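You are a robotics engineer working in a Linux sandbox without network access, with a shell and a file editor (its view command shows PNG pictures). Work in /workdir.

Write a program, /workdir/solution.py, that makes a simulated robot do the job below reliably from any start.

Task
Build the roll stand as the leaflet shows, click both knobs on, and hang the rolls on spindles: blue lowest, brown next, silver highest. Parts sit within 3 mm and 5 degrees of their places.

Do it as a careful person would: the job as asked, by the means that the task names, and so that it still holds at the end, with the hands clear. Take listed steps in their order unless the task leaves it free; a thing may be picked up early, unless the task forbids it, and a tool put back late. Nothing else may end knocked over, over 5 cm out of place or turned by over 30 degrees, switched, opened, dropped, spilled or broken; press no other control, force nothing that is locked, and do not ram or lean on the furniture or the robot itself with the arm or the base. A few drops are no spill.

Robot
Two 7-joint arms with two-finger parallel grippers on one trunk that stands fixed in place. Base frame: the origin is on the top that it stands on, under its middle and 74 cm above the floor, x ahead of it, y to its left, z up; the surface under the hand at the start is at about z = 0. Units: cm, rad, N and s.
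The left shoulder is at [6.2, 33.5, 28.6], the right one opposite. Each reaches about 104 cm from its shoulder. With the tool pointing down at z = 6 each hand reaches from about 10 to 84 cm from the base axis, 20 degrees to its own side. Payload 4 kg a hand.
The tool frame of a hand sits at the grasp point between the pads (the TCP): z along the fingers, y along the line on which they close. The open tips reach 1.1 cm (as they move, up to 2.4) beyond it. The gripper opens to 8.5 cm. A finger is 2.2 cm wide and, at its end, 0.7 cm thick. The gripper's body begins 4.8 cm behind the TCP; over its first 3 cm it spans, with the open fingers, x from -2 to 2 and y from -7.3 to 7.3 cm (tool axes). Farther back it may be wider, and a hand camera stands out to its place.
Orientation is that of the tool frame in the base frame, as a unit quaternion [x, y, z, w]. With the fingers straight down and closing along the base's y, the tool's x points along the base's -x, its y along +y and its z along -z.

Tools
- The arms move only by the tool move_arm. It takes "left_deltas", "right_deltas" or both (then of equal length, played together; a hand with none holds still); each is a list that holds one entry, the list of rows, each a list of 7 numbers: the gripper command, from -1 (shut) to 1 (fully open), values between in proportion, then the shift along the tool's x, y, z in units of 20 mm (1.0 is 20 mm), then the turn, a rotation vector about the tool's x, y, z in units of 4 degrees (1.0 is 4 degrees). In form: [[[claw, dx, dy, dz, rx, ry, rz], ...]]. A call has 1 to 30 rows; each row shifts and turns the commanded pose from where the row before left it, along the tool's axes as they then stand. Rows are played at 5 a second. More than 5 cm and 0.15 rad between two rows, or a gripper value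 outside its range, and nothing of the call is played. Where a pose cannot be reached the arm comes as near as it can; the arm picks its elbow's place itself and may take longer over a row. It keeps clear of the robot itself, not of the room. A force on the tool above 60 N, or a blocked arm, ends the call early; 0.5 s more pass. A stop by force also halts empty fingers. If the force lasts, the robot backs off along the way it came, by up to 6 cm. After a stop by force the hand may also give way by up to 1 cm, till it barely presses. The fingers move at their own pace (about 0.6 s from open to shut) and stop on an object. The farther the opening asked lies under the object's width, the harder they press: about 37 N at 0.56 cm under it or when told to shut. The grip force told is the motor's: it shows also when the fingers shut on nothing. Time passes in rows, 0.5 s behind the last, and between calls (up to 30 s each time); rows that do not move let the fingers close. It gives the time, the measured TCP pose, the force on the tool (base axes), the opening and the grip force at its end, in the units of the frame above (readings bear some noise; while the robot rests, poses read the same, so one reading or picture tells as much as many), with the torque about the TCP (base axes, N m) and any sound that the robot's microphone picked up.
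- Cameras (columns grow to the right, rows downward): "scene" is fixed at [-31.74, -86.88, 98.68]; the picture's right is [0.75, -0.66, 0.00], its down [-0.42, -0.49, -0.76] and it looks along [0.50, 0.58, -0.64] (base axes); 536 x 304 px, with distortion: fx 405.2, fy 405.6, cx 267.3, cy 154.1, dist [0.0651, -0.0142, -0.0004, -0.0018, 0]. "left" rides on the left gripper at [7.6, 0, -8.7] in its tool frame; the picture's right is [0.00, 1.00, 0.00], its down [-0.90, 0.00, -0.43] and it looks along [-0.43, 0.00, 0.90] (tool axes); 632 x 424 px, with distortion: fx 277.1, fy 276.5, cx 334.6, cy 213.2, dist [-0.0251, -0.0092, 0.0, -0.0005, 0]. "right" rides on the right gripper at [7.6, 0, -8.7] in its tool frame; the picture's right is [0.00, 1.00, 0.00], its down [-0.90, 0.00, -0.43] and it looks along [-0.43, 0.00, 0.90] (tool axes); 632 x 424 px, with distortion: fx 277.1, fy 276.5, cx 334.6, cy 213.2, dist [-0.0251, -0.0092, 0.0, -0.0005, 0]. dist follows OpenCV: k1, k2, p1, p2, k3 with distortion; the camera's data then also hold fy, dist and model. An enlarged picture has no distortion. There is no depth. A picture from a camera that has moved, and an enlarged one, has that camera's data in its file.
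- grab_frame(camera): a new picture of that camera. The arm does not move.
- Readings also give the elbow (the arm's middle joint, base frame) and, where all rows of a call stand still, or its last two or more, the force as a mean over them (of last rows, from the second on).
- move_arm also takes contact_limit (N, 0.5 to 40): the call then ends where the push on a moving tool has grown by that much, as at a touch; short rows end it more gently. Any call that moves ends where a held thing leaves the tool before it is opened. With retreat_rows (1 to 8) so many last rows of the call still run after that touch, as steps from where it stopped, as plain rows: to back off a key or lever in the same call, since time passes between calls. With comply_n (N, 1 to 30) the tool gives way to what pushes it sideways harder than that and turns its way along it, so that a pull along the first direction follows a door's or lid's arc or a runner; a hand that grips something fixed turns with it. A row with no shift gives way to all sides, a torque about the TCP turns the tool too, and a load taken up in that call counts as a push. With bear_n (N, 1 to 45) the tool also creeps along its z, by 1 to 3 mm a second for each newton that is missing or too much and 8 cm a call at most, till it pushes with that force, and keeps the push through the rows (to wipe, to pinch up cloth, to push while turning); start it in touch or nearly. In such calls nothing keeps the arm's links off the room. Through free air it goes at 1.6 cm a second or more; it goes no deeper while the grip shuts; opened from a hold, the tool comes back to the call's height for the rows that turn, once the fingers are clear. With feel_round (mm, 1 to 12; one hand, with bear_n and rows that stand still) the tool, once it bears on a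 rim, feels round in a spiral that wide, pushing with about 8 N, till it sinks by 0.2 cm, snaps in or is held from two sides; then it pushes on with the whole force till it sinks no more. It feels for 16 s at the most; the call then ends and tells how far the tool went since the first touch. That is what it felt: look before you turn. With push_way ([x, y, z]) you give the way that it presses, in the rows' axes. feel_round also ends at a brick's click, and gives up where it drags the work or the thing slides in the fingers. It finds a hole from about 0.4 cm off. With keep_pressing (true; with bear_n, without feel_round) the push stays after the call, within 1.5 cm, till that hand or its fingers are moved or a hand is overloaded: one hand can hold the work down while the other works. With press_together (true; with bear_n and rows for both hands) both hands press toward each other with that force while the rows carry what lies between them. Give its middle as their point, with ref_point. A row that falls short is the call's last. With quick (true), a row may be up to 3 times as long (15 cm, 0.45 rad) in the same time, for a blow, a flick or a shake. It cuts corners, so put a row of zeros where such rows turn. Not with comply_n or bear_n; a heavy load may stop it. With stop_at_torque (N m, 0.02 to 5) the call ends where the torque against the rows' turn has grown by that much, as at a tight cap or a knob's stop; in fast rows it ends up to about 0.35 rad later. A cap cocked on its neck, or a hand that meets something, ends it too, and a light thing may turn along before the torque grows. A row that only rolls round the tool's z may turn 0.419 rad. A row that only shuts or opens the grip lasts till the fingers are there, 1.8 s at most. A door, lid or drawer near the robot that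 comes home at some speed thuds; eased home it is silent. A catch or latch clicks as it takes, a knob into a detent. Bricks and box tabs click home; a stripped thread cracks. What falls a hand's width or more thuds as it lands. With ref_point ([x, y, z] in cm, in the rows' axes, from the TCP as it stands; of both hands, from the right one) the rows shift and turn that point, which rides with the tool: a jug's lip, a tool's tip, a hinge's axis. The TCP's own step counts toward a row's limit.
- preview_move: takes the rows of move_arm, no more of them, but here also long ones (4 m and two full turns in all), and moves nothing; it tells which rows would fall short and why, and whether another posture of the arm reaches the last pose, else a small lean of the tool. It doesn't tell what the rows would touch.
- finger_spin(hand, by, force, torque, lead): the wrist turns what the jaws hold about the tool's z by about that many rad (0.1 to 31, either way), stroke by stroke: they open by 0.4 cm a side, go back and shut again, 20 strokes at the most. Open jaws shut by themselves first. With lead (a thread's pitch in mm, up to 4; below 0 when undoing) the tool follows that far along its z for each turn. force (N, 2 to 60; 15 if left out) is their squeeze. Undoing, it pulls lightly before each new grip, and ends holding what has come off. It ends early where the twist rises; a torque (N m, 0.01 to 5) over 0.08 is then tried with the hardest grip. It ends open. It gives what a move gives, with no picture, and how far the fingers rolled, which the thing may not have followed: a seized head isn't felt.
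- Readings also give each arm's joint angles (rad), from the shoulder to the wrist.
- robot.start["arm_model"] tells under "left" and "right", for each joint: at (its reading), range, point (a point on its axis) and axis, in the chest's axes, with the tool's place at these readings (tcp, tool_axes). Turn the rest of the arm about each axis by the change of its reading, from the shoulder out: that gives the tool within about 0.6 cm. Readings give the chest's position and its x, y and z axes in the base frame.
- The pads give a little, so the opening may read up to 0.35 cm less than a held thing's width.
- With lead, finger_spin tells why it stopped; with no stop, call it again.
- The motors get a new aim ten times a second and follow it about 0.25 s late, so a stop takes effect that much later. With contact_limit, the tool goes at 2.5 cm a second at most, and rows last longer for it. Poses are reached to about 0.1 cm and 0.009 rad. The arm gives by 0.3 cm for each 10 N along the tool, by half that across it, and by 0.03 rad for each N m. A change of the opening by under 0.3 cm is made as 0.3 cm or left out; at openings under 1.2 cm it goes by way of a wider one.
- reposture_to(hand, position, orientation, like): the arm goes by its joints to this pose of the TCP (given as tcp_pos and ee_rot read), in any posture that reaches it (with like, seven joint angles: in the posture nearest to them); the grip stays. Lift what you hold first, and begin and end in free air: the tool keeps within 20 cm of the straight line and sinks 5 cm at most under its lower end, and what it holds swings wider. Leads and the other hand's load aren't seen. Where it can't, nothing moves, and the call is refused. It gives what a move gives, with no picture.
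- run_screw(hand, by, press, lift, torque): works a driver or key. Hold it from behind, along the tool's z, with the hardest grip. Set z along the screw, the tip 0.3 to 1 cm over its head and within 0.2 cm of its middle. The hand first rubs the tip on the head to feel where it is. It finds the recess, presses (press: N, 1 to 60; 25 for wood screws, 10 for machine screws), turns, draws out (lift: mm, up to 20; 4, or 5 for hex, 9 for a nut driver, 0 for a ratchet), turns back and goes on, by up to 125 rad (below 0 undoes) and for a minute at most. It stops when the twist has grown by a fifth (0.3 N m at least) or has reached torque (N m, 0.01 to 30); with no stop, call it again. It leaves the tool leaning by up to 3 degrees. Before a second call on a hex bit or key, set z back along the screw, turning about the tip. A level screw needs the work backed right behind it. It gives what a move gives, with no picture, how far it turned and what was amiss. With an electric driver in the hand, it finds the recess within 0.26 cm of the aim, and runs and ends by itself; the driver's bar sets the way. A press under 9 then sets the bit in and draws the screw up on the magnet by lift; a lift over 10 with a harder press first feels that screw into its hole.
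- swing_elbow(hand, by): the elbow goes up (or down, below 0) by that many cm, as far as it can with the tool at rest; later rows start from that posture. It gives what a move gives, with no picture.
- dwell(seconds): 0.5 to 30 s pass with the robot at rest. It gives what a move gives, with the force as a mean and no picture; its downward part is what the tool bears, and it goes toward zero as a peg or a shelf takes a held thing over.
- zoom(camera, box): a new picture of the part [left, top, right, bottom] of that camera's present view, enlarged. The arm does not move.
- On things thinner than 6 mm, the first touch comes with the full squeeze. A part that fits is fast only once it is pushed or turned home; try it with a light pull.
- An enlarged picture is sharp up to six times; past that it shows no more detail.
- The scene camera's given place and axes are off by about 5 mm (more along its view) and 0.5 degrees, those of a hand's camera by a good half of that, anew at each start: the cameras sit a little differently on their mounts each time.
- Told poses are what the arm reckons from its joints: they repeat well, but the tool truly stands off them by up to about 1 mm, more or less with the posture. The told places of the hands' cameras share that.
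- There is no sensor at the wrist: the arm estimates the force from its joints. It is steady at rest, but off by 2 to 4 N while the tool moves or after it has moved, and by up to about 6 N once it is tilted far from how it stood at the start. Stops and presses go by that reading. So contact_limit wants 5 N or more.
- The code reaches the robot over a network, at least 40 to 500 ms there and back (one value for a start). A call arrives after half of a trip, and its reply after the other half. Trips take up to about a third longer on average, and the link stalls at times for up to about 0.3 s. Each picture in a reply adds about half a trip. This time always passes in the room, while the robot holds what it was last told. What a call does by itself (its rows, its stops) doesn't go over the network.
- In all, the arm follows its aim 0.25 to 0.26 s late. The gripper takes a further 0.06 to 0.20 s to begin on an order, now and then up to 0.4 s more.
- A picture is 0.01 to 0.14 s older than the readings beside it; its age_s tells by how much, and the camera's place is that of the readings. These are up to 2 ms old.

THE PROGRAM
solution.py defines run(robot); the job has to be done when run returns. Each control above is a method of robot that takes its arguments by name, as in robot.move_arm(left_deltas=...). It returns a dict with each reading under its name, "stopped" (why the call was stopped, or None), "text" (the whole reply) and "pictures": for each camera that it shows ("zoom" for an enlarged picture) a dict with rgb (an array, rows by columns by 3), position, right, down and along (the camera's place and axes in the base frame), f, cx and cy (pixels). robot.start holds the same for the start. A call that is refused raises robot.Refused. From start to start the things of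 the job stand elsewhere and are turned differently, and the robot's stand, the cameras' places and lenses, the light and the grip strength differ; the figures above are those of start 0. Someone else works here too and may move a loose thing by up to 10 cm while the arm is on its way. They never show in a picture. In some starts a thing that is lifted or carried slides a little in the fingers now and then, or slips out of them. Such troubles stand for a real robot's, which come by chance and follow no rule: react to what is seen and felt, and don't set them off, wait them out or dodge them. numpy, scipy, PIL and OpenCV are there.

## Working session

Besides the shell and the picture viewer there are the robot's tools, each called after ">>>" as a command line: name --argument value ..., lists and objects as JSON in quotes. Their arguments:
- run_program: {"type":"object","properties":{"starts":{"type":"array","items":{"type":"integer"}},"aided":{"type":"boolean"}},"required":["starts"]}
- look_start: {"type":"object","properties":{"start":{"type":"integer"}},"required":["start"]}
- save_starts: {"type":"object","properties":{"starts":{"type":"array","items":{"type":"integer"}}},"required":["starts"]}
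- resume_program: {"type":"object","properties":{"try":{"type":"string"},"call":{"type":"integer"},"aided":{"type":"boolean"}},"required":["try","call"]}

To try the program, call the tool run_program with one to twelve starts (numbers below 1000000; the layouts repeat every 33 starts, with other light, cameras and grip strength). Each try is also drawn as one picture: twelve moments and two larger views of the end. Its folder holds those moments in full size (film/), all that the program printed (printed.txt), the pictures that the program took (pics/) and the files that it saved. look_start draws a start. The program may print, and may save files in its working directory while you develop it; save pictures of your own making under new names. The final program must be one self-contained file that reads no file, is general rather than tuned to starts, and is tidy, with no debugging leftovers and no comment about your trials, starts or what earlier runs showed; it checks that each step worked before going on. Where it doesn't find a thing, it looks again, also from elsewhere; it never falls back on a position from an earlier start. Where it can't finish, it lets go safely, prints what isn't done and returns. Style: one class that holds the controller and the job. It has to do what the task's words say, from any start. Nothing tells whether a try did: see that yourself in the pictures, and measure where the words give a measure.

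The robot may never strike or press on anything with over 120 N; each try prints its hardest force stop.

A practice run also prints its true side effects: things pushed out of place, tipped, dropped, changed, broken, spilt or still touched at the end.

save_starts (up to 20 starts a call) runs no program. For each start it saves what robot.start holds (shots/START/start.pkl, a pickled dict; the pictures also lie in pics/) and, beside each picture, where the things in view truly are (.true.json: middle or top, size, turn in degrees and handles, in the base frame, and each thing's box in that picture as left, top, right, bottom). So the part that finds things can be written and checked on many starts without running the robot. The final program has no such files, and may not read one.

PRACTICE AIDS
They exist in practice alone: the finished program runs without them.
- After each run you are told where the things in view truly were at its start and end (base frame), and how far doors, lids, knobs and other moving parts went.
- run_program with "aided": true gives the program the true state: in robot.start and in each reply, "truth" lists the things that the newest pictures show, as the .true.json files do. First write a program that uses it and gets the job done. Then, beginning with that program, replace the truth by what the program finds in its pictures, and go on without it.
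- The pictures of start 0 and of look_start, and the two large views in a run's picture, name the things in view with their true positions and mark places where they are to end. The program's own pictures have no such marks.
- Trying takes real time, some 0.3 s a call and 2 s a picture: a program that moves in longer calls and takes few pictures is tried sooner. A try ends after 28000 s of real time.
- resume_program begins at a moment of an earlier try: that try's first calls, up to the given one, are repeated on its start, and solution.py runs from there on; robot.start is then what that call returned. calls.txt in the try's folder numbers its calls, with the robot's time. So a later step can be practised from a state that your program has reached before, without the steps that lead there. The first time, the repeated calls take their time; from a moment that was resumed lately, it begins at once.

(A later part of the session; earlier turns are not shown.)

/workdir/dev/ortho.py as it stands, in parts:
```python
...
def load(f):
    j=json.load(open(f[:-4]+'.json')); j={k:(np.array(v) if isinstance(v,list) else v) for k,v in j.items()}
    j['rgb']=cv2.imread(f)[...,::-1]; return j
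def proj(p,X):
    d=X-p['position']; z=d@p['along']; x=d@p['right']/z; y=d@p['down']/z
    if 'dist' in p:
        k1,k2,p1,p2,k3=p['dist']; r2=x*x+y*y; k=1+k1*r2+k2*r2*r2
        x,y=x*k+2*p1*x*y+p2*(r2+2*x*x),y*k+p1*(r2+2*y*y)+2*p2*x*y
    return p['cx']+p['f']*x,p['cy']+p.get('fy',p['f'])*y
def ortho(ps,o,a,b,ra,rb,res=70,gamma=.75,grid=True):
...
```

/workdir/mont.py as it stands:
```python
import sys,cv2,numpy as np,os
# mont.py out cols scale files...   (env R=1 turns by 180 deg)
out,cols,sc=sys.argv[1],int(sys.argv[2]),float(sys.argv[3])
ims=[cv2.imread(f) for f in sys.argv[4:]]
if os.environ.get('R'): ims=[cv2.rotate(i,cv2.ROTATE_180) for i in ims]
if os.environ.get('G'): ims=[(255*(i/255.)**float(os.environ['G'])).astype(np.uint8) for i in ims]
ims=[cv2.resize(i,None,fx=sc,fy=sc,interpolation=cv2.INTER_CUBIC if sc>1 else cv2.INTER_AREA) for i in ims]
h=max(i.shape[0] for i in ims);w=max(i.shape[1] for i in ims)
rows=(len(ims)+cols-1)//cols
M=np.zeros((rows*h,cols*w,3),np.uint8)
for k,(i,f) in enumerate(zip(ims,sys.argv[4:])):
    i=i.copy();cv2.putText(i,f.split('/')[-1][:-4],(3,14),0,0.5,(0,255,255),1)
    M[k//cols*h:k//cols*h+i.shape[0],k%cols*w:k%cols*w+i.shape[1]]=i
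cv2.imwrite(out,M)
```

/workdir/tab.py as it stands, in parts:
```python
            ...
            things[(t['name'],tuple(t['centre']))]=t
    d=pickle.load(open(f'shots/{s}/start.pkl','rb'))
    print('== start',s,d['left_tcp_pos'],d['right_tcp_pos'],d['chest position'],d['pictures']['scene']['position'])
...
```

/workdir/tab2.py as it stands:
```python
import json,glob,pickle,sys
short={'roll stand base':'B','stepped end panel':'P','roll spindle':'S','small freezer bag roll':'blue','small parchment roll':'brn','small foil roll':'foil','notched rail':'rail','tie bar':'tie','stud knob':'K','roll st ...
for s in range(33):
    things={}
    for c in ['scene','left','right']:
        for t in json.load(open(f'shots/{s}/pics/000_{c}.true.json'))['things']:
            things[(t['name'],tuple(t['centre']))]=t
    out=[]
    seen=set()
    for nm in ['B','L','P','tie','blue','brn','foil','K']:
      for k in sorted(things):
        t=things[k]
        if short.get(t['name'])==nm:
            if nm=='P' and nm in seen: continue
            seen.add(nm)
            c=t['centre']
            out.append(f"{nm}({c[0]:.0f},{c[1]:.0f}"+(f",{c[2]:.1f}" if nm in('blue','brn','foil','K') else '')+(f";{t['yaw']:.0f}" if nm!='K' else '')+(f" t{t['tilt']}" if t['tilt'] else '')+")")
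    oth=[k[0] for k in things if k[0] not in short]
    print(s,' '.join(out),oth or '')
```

>>> run_program --starts '[17]'

```text
start 17: the program ran to its end; ended at 56 s after 49 calls; force stops 0; side effects: none; picture: runs/008_start17/film.png
truly, at the start (base frame, cm): roll stand base middle [35.7, 21.9, 1.0], turned -89.0 degrees; stepped end panel middle [44.5, 55.0, 8.9], turned -90.0 degrees; stepped end panel middle [49.2, 55.0, 8.9], turned -90.0 degrees; roll spindle middle [28.6, -11.7, 2.6], turned -89.0 degrees; small freezer bag roll middle [32.0, 55.0, 3.8], turned -90.0 degrees; roll spindle middle [33.4, -11.6, 2.6], turned -89.0 degrees; small parchment roll middle [39.3, 55.0, 3.9], turned -90.0 degrees; roll spindle middle [38.1, -11.5, 2.6], turned -89.0 degrees; small foil roll middle [14.5, 49.8, 1.7], turned 115.0 degrees; notched rail middle [48.7, -11.3, 2.5], turned -89.0 degrees; tie bar middle [43.5, -11.4, 2.3], turned -89.0 degrees; stud knob middle [10.5, 1.9, 1.1], turned 46.0 degrees; stud knob middle [16.6, 1.0, 1.1], turned 71.0 degrees; grey draining board middle [35.9, -11.6, 1.2], turned -89.0 degrees; grey draining board middle [36.0, 55.0, 1.8], turned -90.0 degrees; roll stand leaflet middle [62.5, 21.5, 13.3], turned -90.0 degrees
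truly, at the end (base frame, cm): roll stand base middle [35.7, 21.9, 1.0], turned -89.0 degrees; stepped end panel middle [44.5, 55.0, 8.9], turned -90.0 degrees; stepped end panel middle [49.2, 55.0, 8.9], turned -90.0 degrees; roll spindle middle [28.6, -11.7, 2.6], turned -89.0 degrees; small freezer bag roll middle [32.0, 55.0, 3.8], turned -90.0 degrees; roll spindle middle [33.4, -11.6, 2.6], turned -89.0 degrees; small parchment roll middle [39.3, 55.0, 3.9], turned -90.0 degrees; roll spindle middle [38.1, -11.5, 2.6], turned -89.0 degrees; small foil roll middle [14.5, 49.8, 1.7], turned 115.0 degrees; notched rail middle [48.7, -11.3, 2.5], turned -89.0 degrees; tie bar middle [43.5, -11.4, 2.3], turned -89.0 degrees; stud knob middle [10.5, 1.9, 1.1], turned 46.0 degrees; stud knob middle [16.6, 1.0, 1.1], turned 71.0 degrees; roll stand leaflet middle [62.5, 21.5, 13.3], turned -90.0 degrees; grey draining board middle [36.0, 55.0, 1.8], turned -90.0 degrees; grey draining board middle [35.9, -11.6, 1.2], turned -89.0 degrees
5.] err [-0.06 -0.02  0.  ] 0.26 None [] t 9.8 1.8 F [-0.1, -0.1, -0.7] w 8.51
go right [35.77 22.   21.13] err [-0.05  0.02 -0.14] 0.44 None [] t 11.9 2.2 F [1.7, 1.0, -0.3] w 8.51
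   rest moved [ 0.02 -0.01  0.  ] [ 0.11  0.   -0.02]
go right [35.96 21.77 21.13] err [-0.27 -0.3  -0.28] 19.31 None [] t 16.6 4.3 F [-1.7, -0.3, 0.5] w 8.51
   rest moved [ 0.   -0.01  0.01] [0. 0. 0.]
go right [29.29 16.37 23.36] err [-0.03 -0.05  0.02] 0.4 None [] t 19.4 2.1 F [0.2, 0.6, -1.0] w 8.51
   rest moved [0.01 0.01 0.  ] [-0.12  0.32  0.11]
go right [35.88 22.2  21.13] err [ 0.03 -0.09 -0.02] 0.46 None [] t 23.9 3.6 F [0.7, -0.4, -1.4] w 8.51
   rest moved [-0.01  0.    0.05] [ 0.06 -0.18  0.23]
go right [39.1  10.6   8.88] err [ 0.03  0.02 -0.01] 0.33 None [] t 27.4 2.8 F [1.0, 0.2, -0.3] w 8.51
   rest moved [-0.01  0.01  0.03] [-0.14 -0.14 -0.09]
go right [39.22 10.73  8.9 ] err [-0.04 -0.01 -0.04] 0.07 None [] t 29.5 0.8 F [1.6, 0.6, 0.4] w 8.51
go right [39.22 10.73  8.9 ] err [-0.02 -0.02 -0.03] 0.05 None [] t 30.2 1.2 F [1.6, 0.6, 0.4] w 8.51
go right [39.22 10.73  8.9 ] err [0.03 0.01 0.05] 0.07 None [] t 31.0 0.8 F [1.1, 0.4, 0.0] w 8.51
   rest moved [ 0.02 -0.01  0.  ] [0. 0. 0.]
go right [ 35. -12.  28.] err [-0.08 -0.01  0.08] 0.58 None [] t 34.2 2.3 F [1.4, -0.9, -1.8] w 8.51
go left [35. 22. 22.] err [-0.11 -0.01 -0.05] 0.6 None [] t 37.4 3.1 F [-0.2, 1.7, 0.4] w 8.51
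go right [35. -2. 22.] err [-0.03  0.02 -0.06] 0.16 None [] t 41.5 4.4 F [-0.3, -0.9, -2.6] w 8.51
   rest moved [0. 0. 0.] [ 0.08  0.08 -0.  ]
8.51
   rest moved [0. 0. 0.] [0. 0. 0.]
5.53
   rest moved [ 0.    0.   -0.01] [0. 0. 0.]
3.04
   rest moved [0. 0. 0.] [0. 0. 0.]
1.23
go right [ 35. -12.  28.] err [0.03 0.   0.09] 0.32 None [] t 52.6 3.9 F [0.6, -0.3, -1.0] w 8.51
3.4168481826782227 t: 55.7
left_tcp_pos: [34.85, 21.99, 21.99]
left_ee_rot: [0.707, 0.707, -0.001, -0.004]
left_force: [-0.3, 2.1, 0.6]
left_ft_torque: [-0.23, 0.0, 0.14]
left_grip_width: 1.23
left_grasp_force: 0.1
left_joint angles: [0.956, 0.124, 0.667, 2.058, -0.089, 0.995, -1.815]
left_elbow: [9.8, 28.8, 70.29]
right_tcp_pos: [29.98, -54.98, 29.99]
right_ee_rot: [0.708, 0.706, 0.001, 0.0]
right_force: [0.0, 0.2, 0.3]
right_ft_torque: [0.08, 0.37, -0.15]
right_grip_width: 8.51
right_grasp_force: 0.0
right_joint angles: [-1.283, 0.089, -0.579, 1.806, 0.051, 1.258, 2.258]
right_elbow: [6.39, -36.51, 70.48]
chest position: [-0.01, -0.0, 28.57]
chest axes: [[1.0, -0.0001, 0.0], [0.0001, 1.0, 0.0], [0.0, 0.0, 1.0]]
```

```bash
cd /workdir; ls runs/008_start17/pics/*.png | xargs -n1 basename | tr '\n' ' '; python3 - <<'E'
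import sys,glob; sys.path.insert(0,'dev')
from ortho import *
d='runs/008_start17/pics/'
zs=sorted(glob.glob(d+'*zoom.png'))
ims=[ortho([load(f)],[34.87,22,22],[1,0,0],[0,0,1],(-8,8),(-3,14),res=29,gamma=.5) for f in zs[-4:]]
top=np.hstack(ims)
k=[cv2.resize(cv2.rotate(cv2.imread(f),cv2.ROTATE_180),(464,310)) for f in zs[:4]]
cv2.imwrite('pics/m.png',np.vstack([top,np.hstack(k)]))
E
```

```text
000_left.png 000_right.png 000_scene.png 006_right.png 007_zoom.png 010_right.png 011_zoom.png 016_right.png 020_right.png 023_right.png 027_right.png 030_right.png 031_zoom.png 032_zoom.png 044_right.png 045_zoom.png 047_right.png 048_zoom.png 050_right.png 051_zoom.png 054_right.png 055_zoom.png 
```

View /workdir/pics/m.png

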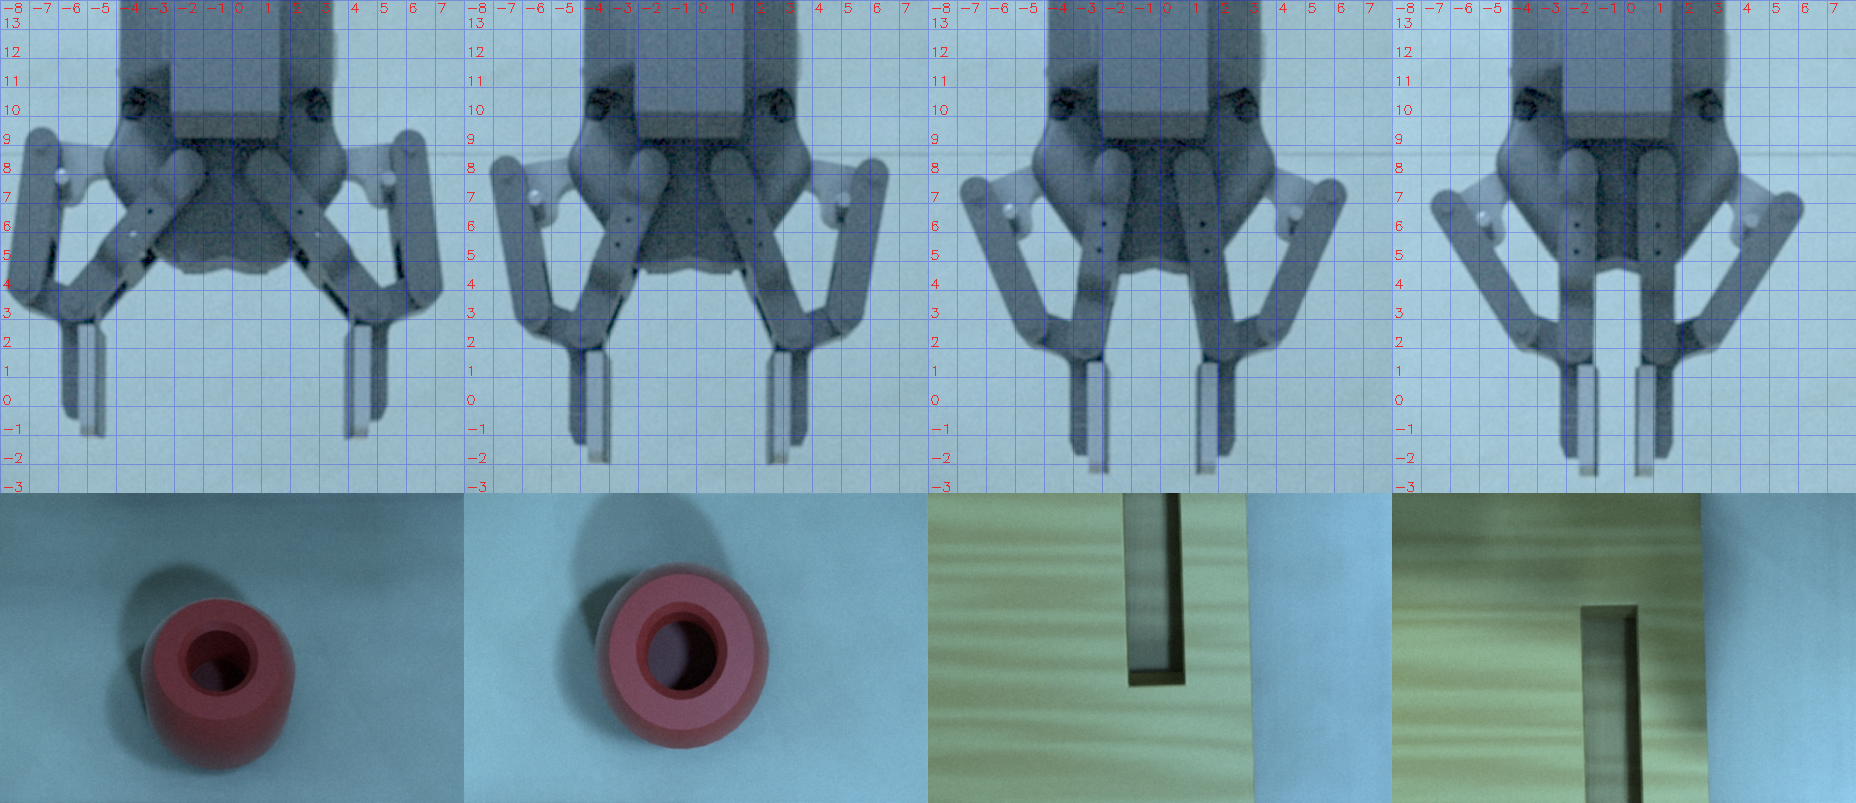

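```bash
cd /workdir; cat > dev/kin0.py <<'E'
import pickle,numpy as np,sys
from scipy.spatial.transform import Rotation as Rot
np.set_printoptions(precision=2,suppress=True,linewidth=200)
L=pickle.load(open(sys.argv[1],'rb'))
st=L[0][2]
def fk(h,q):
    m=st['arm_model'][h];R=np.eye(3);t=np.array(st['chest position'],float);P=[];A=[]
    for i in range(7):
        a=np.array(m['axis'][i]);a/=np.linalg.norm(a);p=np.array(m['point'][i])
        P.append(R@p+t);A.append(R@a)
        r=Rot.from_rotvec(a*(q[i]-m['at'][i])).as_matrix()
        t=t+R@(p-r@p);R=R@r
    return R@m['tcp']+t,R@np.array(m['tool_axes']).T,np.array(P),np.array(A)
prev=st
for n,k,o in L[1:]:
    if 'left_tcp_pos' not in o: continue
    for h in ['left','right']:
        if h+'_deltas' in k and np.abs(np.array(k[h+'_deltas'][0])[:,1:]).max()>0.2:
            q=np.array(prev[h+'_joint angles']);p,R,_,_=fk(h,q)
            for row in k[h+'_deltas'][0]:
                p=p+R@np.array(row[1:4])*2;R=R@Rot.from_rotvec(np.array(row[4:])*4,degrees=True).as_matrix()
                for it in range(6):
                    pc,Rc,P,A=fk(h,q)
                    J=np.vstack([np.cross(A,pc-P).T/100,A.T])
                    e=np.r_[(p-pc)/100,Rot.from_matrix(R@Rc.T).as_rotvec()]
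                    q=q+J.T@np.linalg.solve(J@J.T+1e-6*np.eye(6),e)
            qa=np.array(o[h+'_joint angles'])
            print(h,np.array(o[h+'_tcp_pos']),'fkerr',np.linalg.norm(fk(h,qa)[0]-o[h+'_tcp_pos']).round(2),'real',qa,'pred',q,'elb',np.array(o[h+'_elbow']),fk(h,q)[2][3])
    prev=o
for h in ['left','right']:
    p,R,P,A=fk(h,np.zeros(7));print(P.T,A.T,p,R,sep='\n')
E
python3 dev/kin0.py runs/008_start17/log.pkl
```

```text
left [34.93 55.05 35.01] fkerr 0.06 real [ 0.32  0.2   1.2   1.61 -0.19  1.46 -2.24] pred [ 0.32  0.21  1.21  1.61 -0.19  1.46 -2.24] elb [14.79 31.1  69.69] [15.02 30.98 69.63]
right [24.95 -0.03 24.92] fkerr 0.03 real [ 0.77  0.26 -0.34  1.78  0.1   1.13  1.99] pred [ 0.8   0.25 -0.31  1.78  0.09  1.13  2.01] elb [ 13.8  -26.19  69.4 ] [ 13.58 -26.05  69.38]
right [19.01  1.08  8.01] fkerr 0.03 real [ 1.    0.51 -0.27  2.09  0.25  0.57  1.7 ] pred [ 0.99  0.51 -0.28  2.09  0.25  0.57  1.69] elb [ 17.5 -16.   65.3] [ 17.68 -16.09  65.29]
right [23.61  0.96  7.98] fkerr 0.03 real [ 0.9   0.54 -0.26  2.03  0.24  0.6   1.82] pred [ 0.89  0.54 -0.28  2.03  0.25  0.6   1.8 ] elb [ 19.89 -16.61  64.7 ] [ 19.95 -16.66  64.75]
right [24.94 -0.02 25.  ] fkerr 0.05 real [ 0.74  0.26 -0.38  1.78  0.1   1.12  1.99] pred [ 0.76  0.25 -0.35  1.78  0.1   1.13  1.99] elb [ 14.   -26.4   69.41] [ 13.88 -26.23  69.35]
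right [35.72 22.02 20.99] fkerr 0.06 real [ 0.88  1.03 -0.34  0.56  0.05  1.72  2.06] pred [ 0.88  1.03 -0.35  0.57  0.06  1.71  2.06] elb [29.29 -5.5  50.3 ] [29.32 -5.75 50.58]
right [35.69 21.47 20.85] fkerr 0.03 real [ 1.04  1.23 -0.7   0.12  0.66  2.07  3.08] pred [ 1.17  1.3  -1.1  -0.14  1.25  2.15  3.54] elb [26.69  0.8  42.91] [22.47  3.92 40.3 ]
right [29.26 16.32 23.38] fkerr 0.06 real [ 0.72  0.7  -0.81  1.31  0.56  1.28  2.3 ] pred [ 0.7   0.72 -0.87  1.3   0.6   1.31  2.27] elb [ 26.48 -16.    61.21] [ 27.38 -15.96  60.56]
right [35.91 22.11 21.11] fkerr 0.05 real [ 0.72  0.8  -0.5   1.08  0.12  1.18  0.99] pred [ 0.73  0.8  -0.49  1.08  0.13  1.18  0.99] elb [ 28.89 -13.5   58.  ] [ 28.75 -13.48  58.1 ]
right [39.13 10.62  8.87] fkerr 0.01 real [ 0.47  1.13 -0.74  1.01  0.3   1.44  2.11] pred [ 0.47  1.13 -0.73  1.01  0.3   1.44  2.12] elb [ 40.   -16.49  47.1 ] [ 39.97 -16.34  47.  ]
right [ 34.92 -12.01  28.08] fkerr 0.07 real [-0.12  0.25 -0.92  1.77  0.21  1.22  2.29] pred [-0.11  0.26 -0.92  1.76  0.22  1.23  2.28] elb [ 15.71 -34.9   69.51] [ 16.14 -34.95  69.37]
left [34.89 21.99 21.95] fkerr 0.08 real [ 0.96  0.13  0.67  2.06 -0.09  0.99 -1.81] pred [ 0.98  0.12  0.69  2.06 -0.09  0.99 -1.81] elb [ 9.82 28.71 70.3 ] [ 9.66 28.8  70.28]
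right [34.97 -1.98 21.94] fkerr 0.1 real [-0.72  1.44 -1.69  2.33  1.48  0.44  3.04] pred [-0.72  1.04 -1.33  2.33 -0.96  0.12  5.46] elb [ 36.48 -61.3   34.8 ] [ 32.43 -57.38  50.46]
right [ 35.03 -12.    28.09] fkerr 0.08 real [-0.35  0.52 -1.45  1.75  0.53  1.35  1.94] pred [-0.35  0.56 -1.51  1.75  0.57  1.38  1.88] elb [ 24.6  -41.1   65.51] [ 26.16 -41.62  64.51]
[[  5.99   5.99   5.99   5.98   5.98   5.97   5.97]
 [ 33.    33.54  34.18  33.54  32.91  32.89  32.87]
 [ 15.74  28.57  49.61  70.65  91.49 102.08 118.83]]
[[ 0.  0. -0. -0. -0. -0. -0.]
 [ 0.  1.  0.  1.  0.  1.  0.]
 [-1.  0.  1. -0.  1. -0.  1.]]
[  5.97  32.88 133.03]
[[-1.  0. -0.]
 [-0. -1.  0.]
 [-0.  0.  1.]]
[[  5.99   5.99   5.99   5.98   5.98   5.98   5.98]
 [-33.   -33.54 -34.18 -33.54 -32.9  -32.89 -32.87]
 [ 15.74  28.57  49.61  70.65  91.5  102.09 118.84]]
[[ 0. -0.  0. -0.  0. -0.  0.]
 [ 0.  1. -0.  1.  0.  1.  0.]
 [ 1.  0. -1.  0. -1.  0. -1.]]
[  5.98 -32.87 133.04]
[[-1. -0. -0.]
 [ 0. -1. -0.]
 [-0. -0.  1.]]
```

```bash
cd /workdir
python3 - <<'E'
import sys,pickle; sys.path.insert(0,'dev')
from ortho import *
ims=[]
for s in [4,13,16,26,0,12]:
    p=pickle.load(open(f'shots/{s}/start.pkl','rb'))['pictures']['scene']
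    res=4
    im=ortho([p],[0,0,0],[0,-1,0],[1,0,0],(-100,80),(-25,95),res=res,gamma=.7,grid=False)
    for k in range(-100,81,10):
        cv2.line(im,((k+100)*res,0),((k+100)*res,8),(0,0,255)); cv2.putText(im,str(-k),((k+100)*res-8,20),0,.35,(0,255,255))
    for k in range(-20,91,10):
        cv2.line(im,(0,(95-k)*res),(8,(95-k)*res),(0,0,255)); cv2.putText(im,str(k),(10,(95-k)*res+4),0,.35,(0,255,255))
    cv2.putText(im,str(s),(40,50),0,.8,(0,255,255),2)
    ims.append(im)
cv2.imwrite('pics/m.png',np.vstack([np.hstack(ims[i:i+2]) for i in (0,2,4)]))
E
```

```text
(no output)
```

View /workdir/pics/m.png

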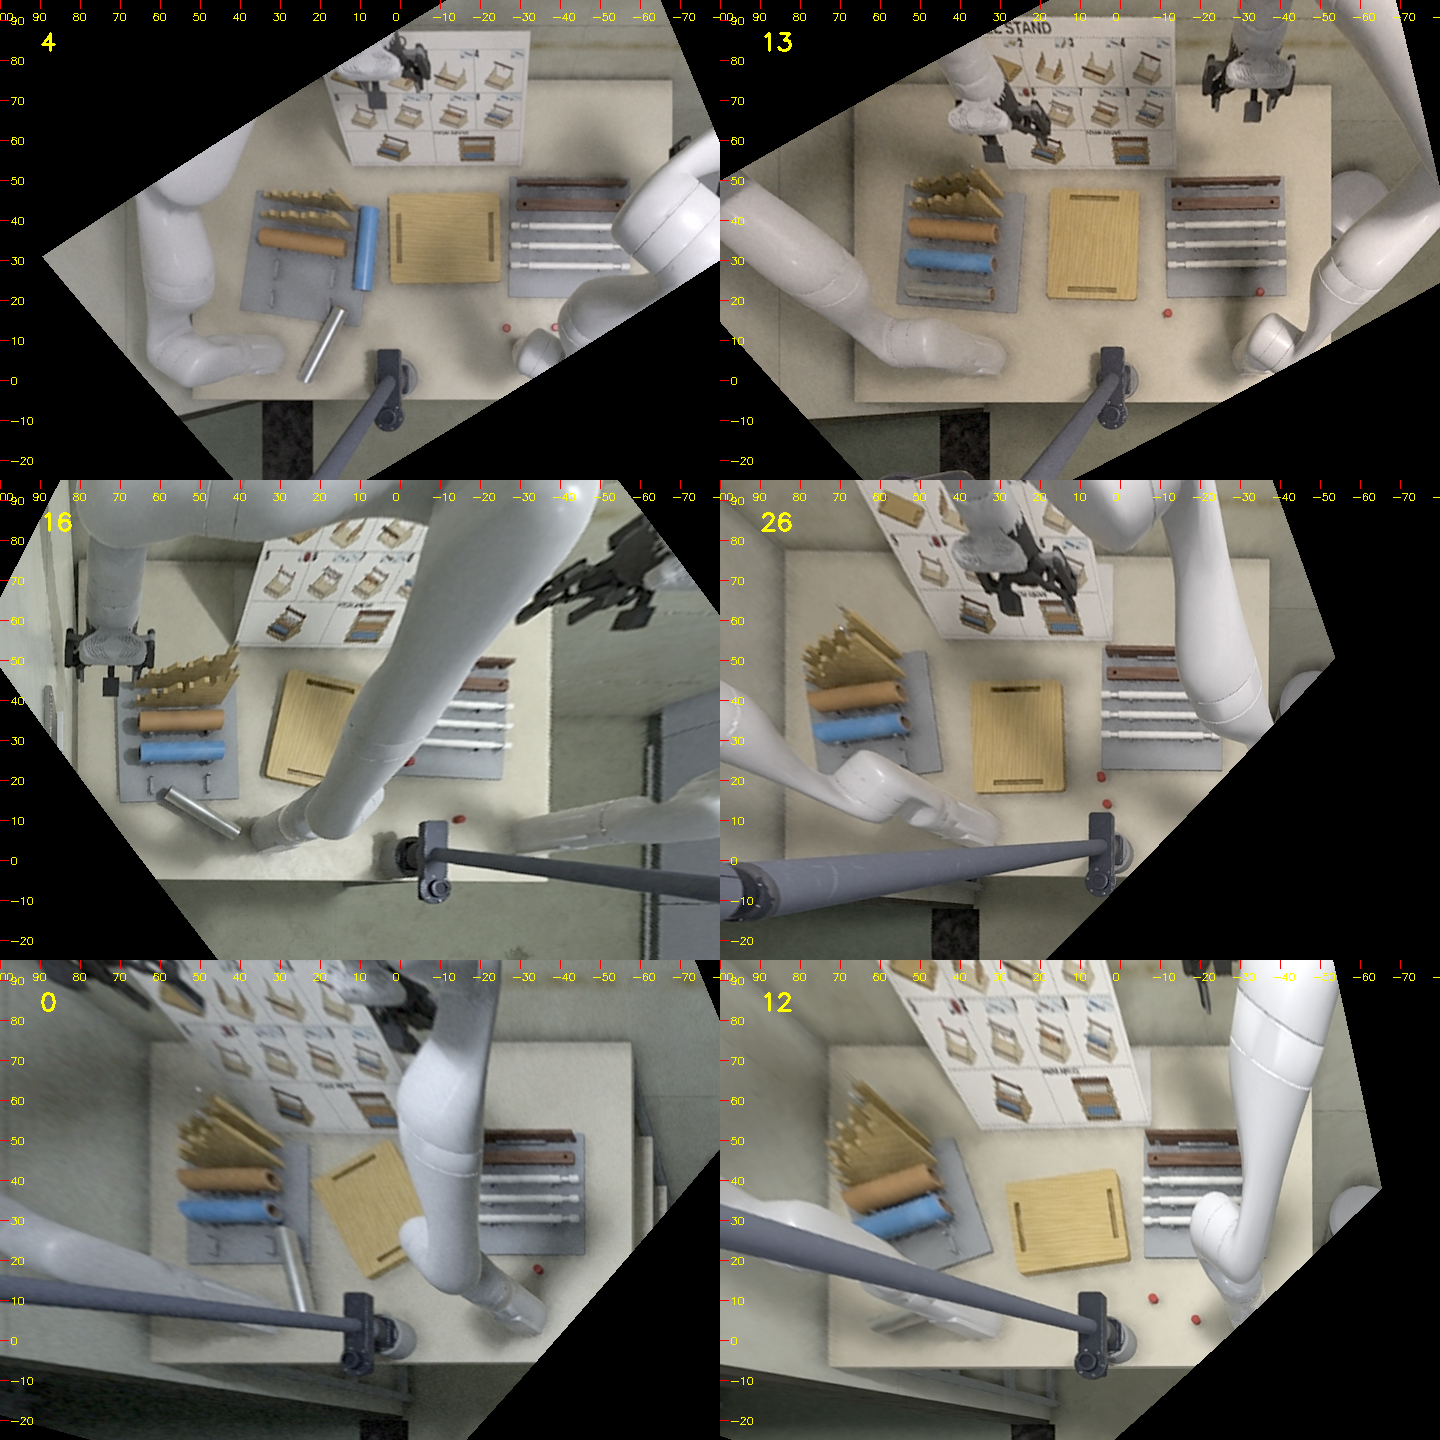

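```bash
cd /workdir; python3 - <<'E'
import sys,pickle; sys.path.insert(0,'dev')
from ortho import *
def ray(p,u,v):
    K=np.array([[p['f'],0,p['cx']],[0,p.get('fy',p['f']),p['cy']],[0,0,1]])
    x,y=cv2.undistortPoints(np.array([[[u,v]]],float),K,p.get('dist',np.zeros(5)))[0,0]
    d=x*p['right']+y*p['down']+p['along'];return d/np.linalg.norm(d)
def tri(rs):
    A=sum(np.eye(3)-np.outer(d,d) for o,d in rs);b=sum((np.eye(3)-np.outer(d,d))@o for o,d in rs);return np.linalg.solve(A,b)
S=lambda s:pickle.load(open(f'shots/{s}/start.pkl','rb'))['pictures']['scene']
rs=[]
for s,uv,off in [(8,(146,66),(38.6,-37)),(9,(149,31),(43.6,-42)),(3,(140,20),(38.6,-37))]:
    p=S(s);rs.append((p['position']-[off[0],off[1],0],ray(p,*uv)))
p=load('runs/007_start5/pics/017_right.png');rs.append((p['position']-[43.6,-22,0],ray(p,631-(850-632),423-(537-424))))
print('switch rel tie',tri(rs))
# mast
for s in [8,10,16,12]:
    p=S(s);im=cv2.resize(p['rgb'][...,::-1],None,fx=1.5,fy=1.5)
    for z in range(0,111,10):
        u,v=proj(p,np.array([0,0,z*1.]));cv2.circle(im,(int(u*1.5),int(v*1.5)),2,(0,0,255),-1)
    cv2.imwrite(f'pics/t{s}.png',im)
E
G=.7 python3 mont.py pics/m.png 2 1 pics/t8.png pics/t10.png pics/t16.png pics/t12.png
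```

```text
switch rel tie [-36.07393806  95.78260585  50.56218923]
```

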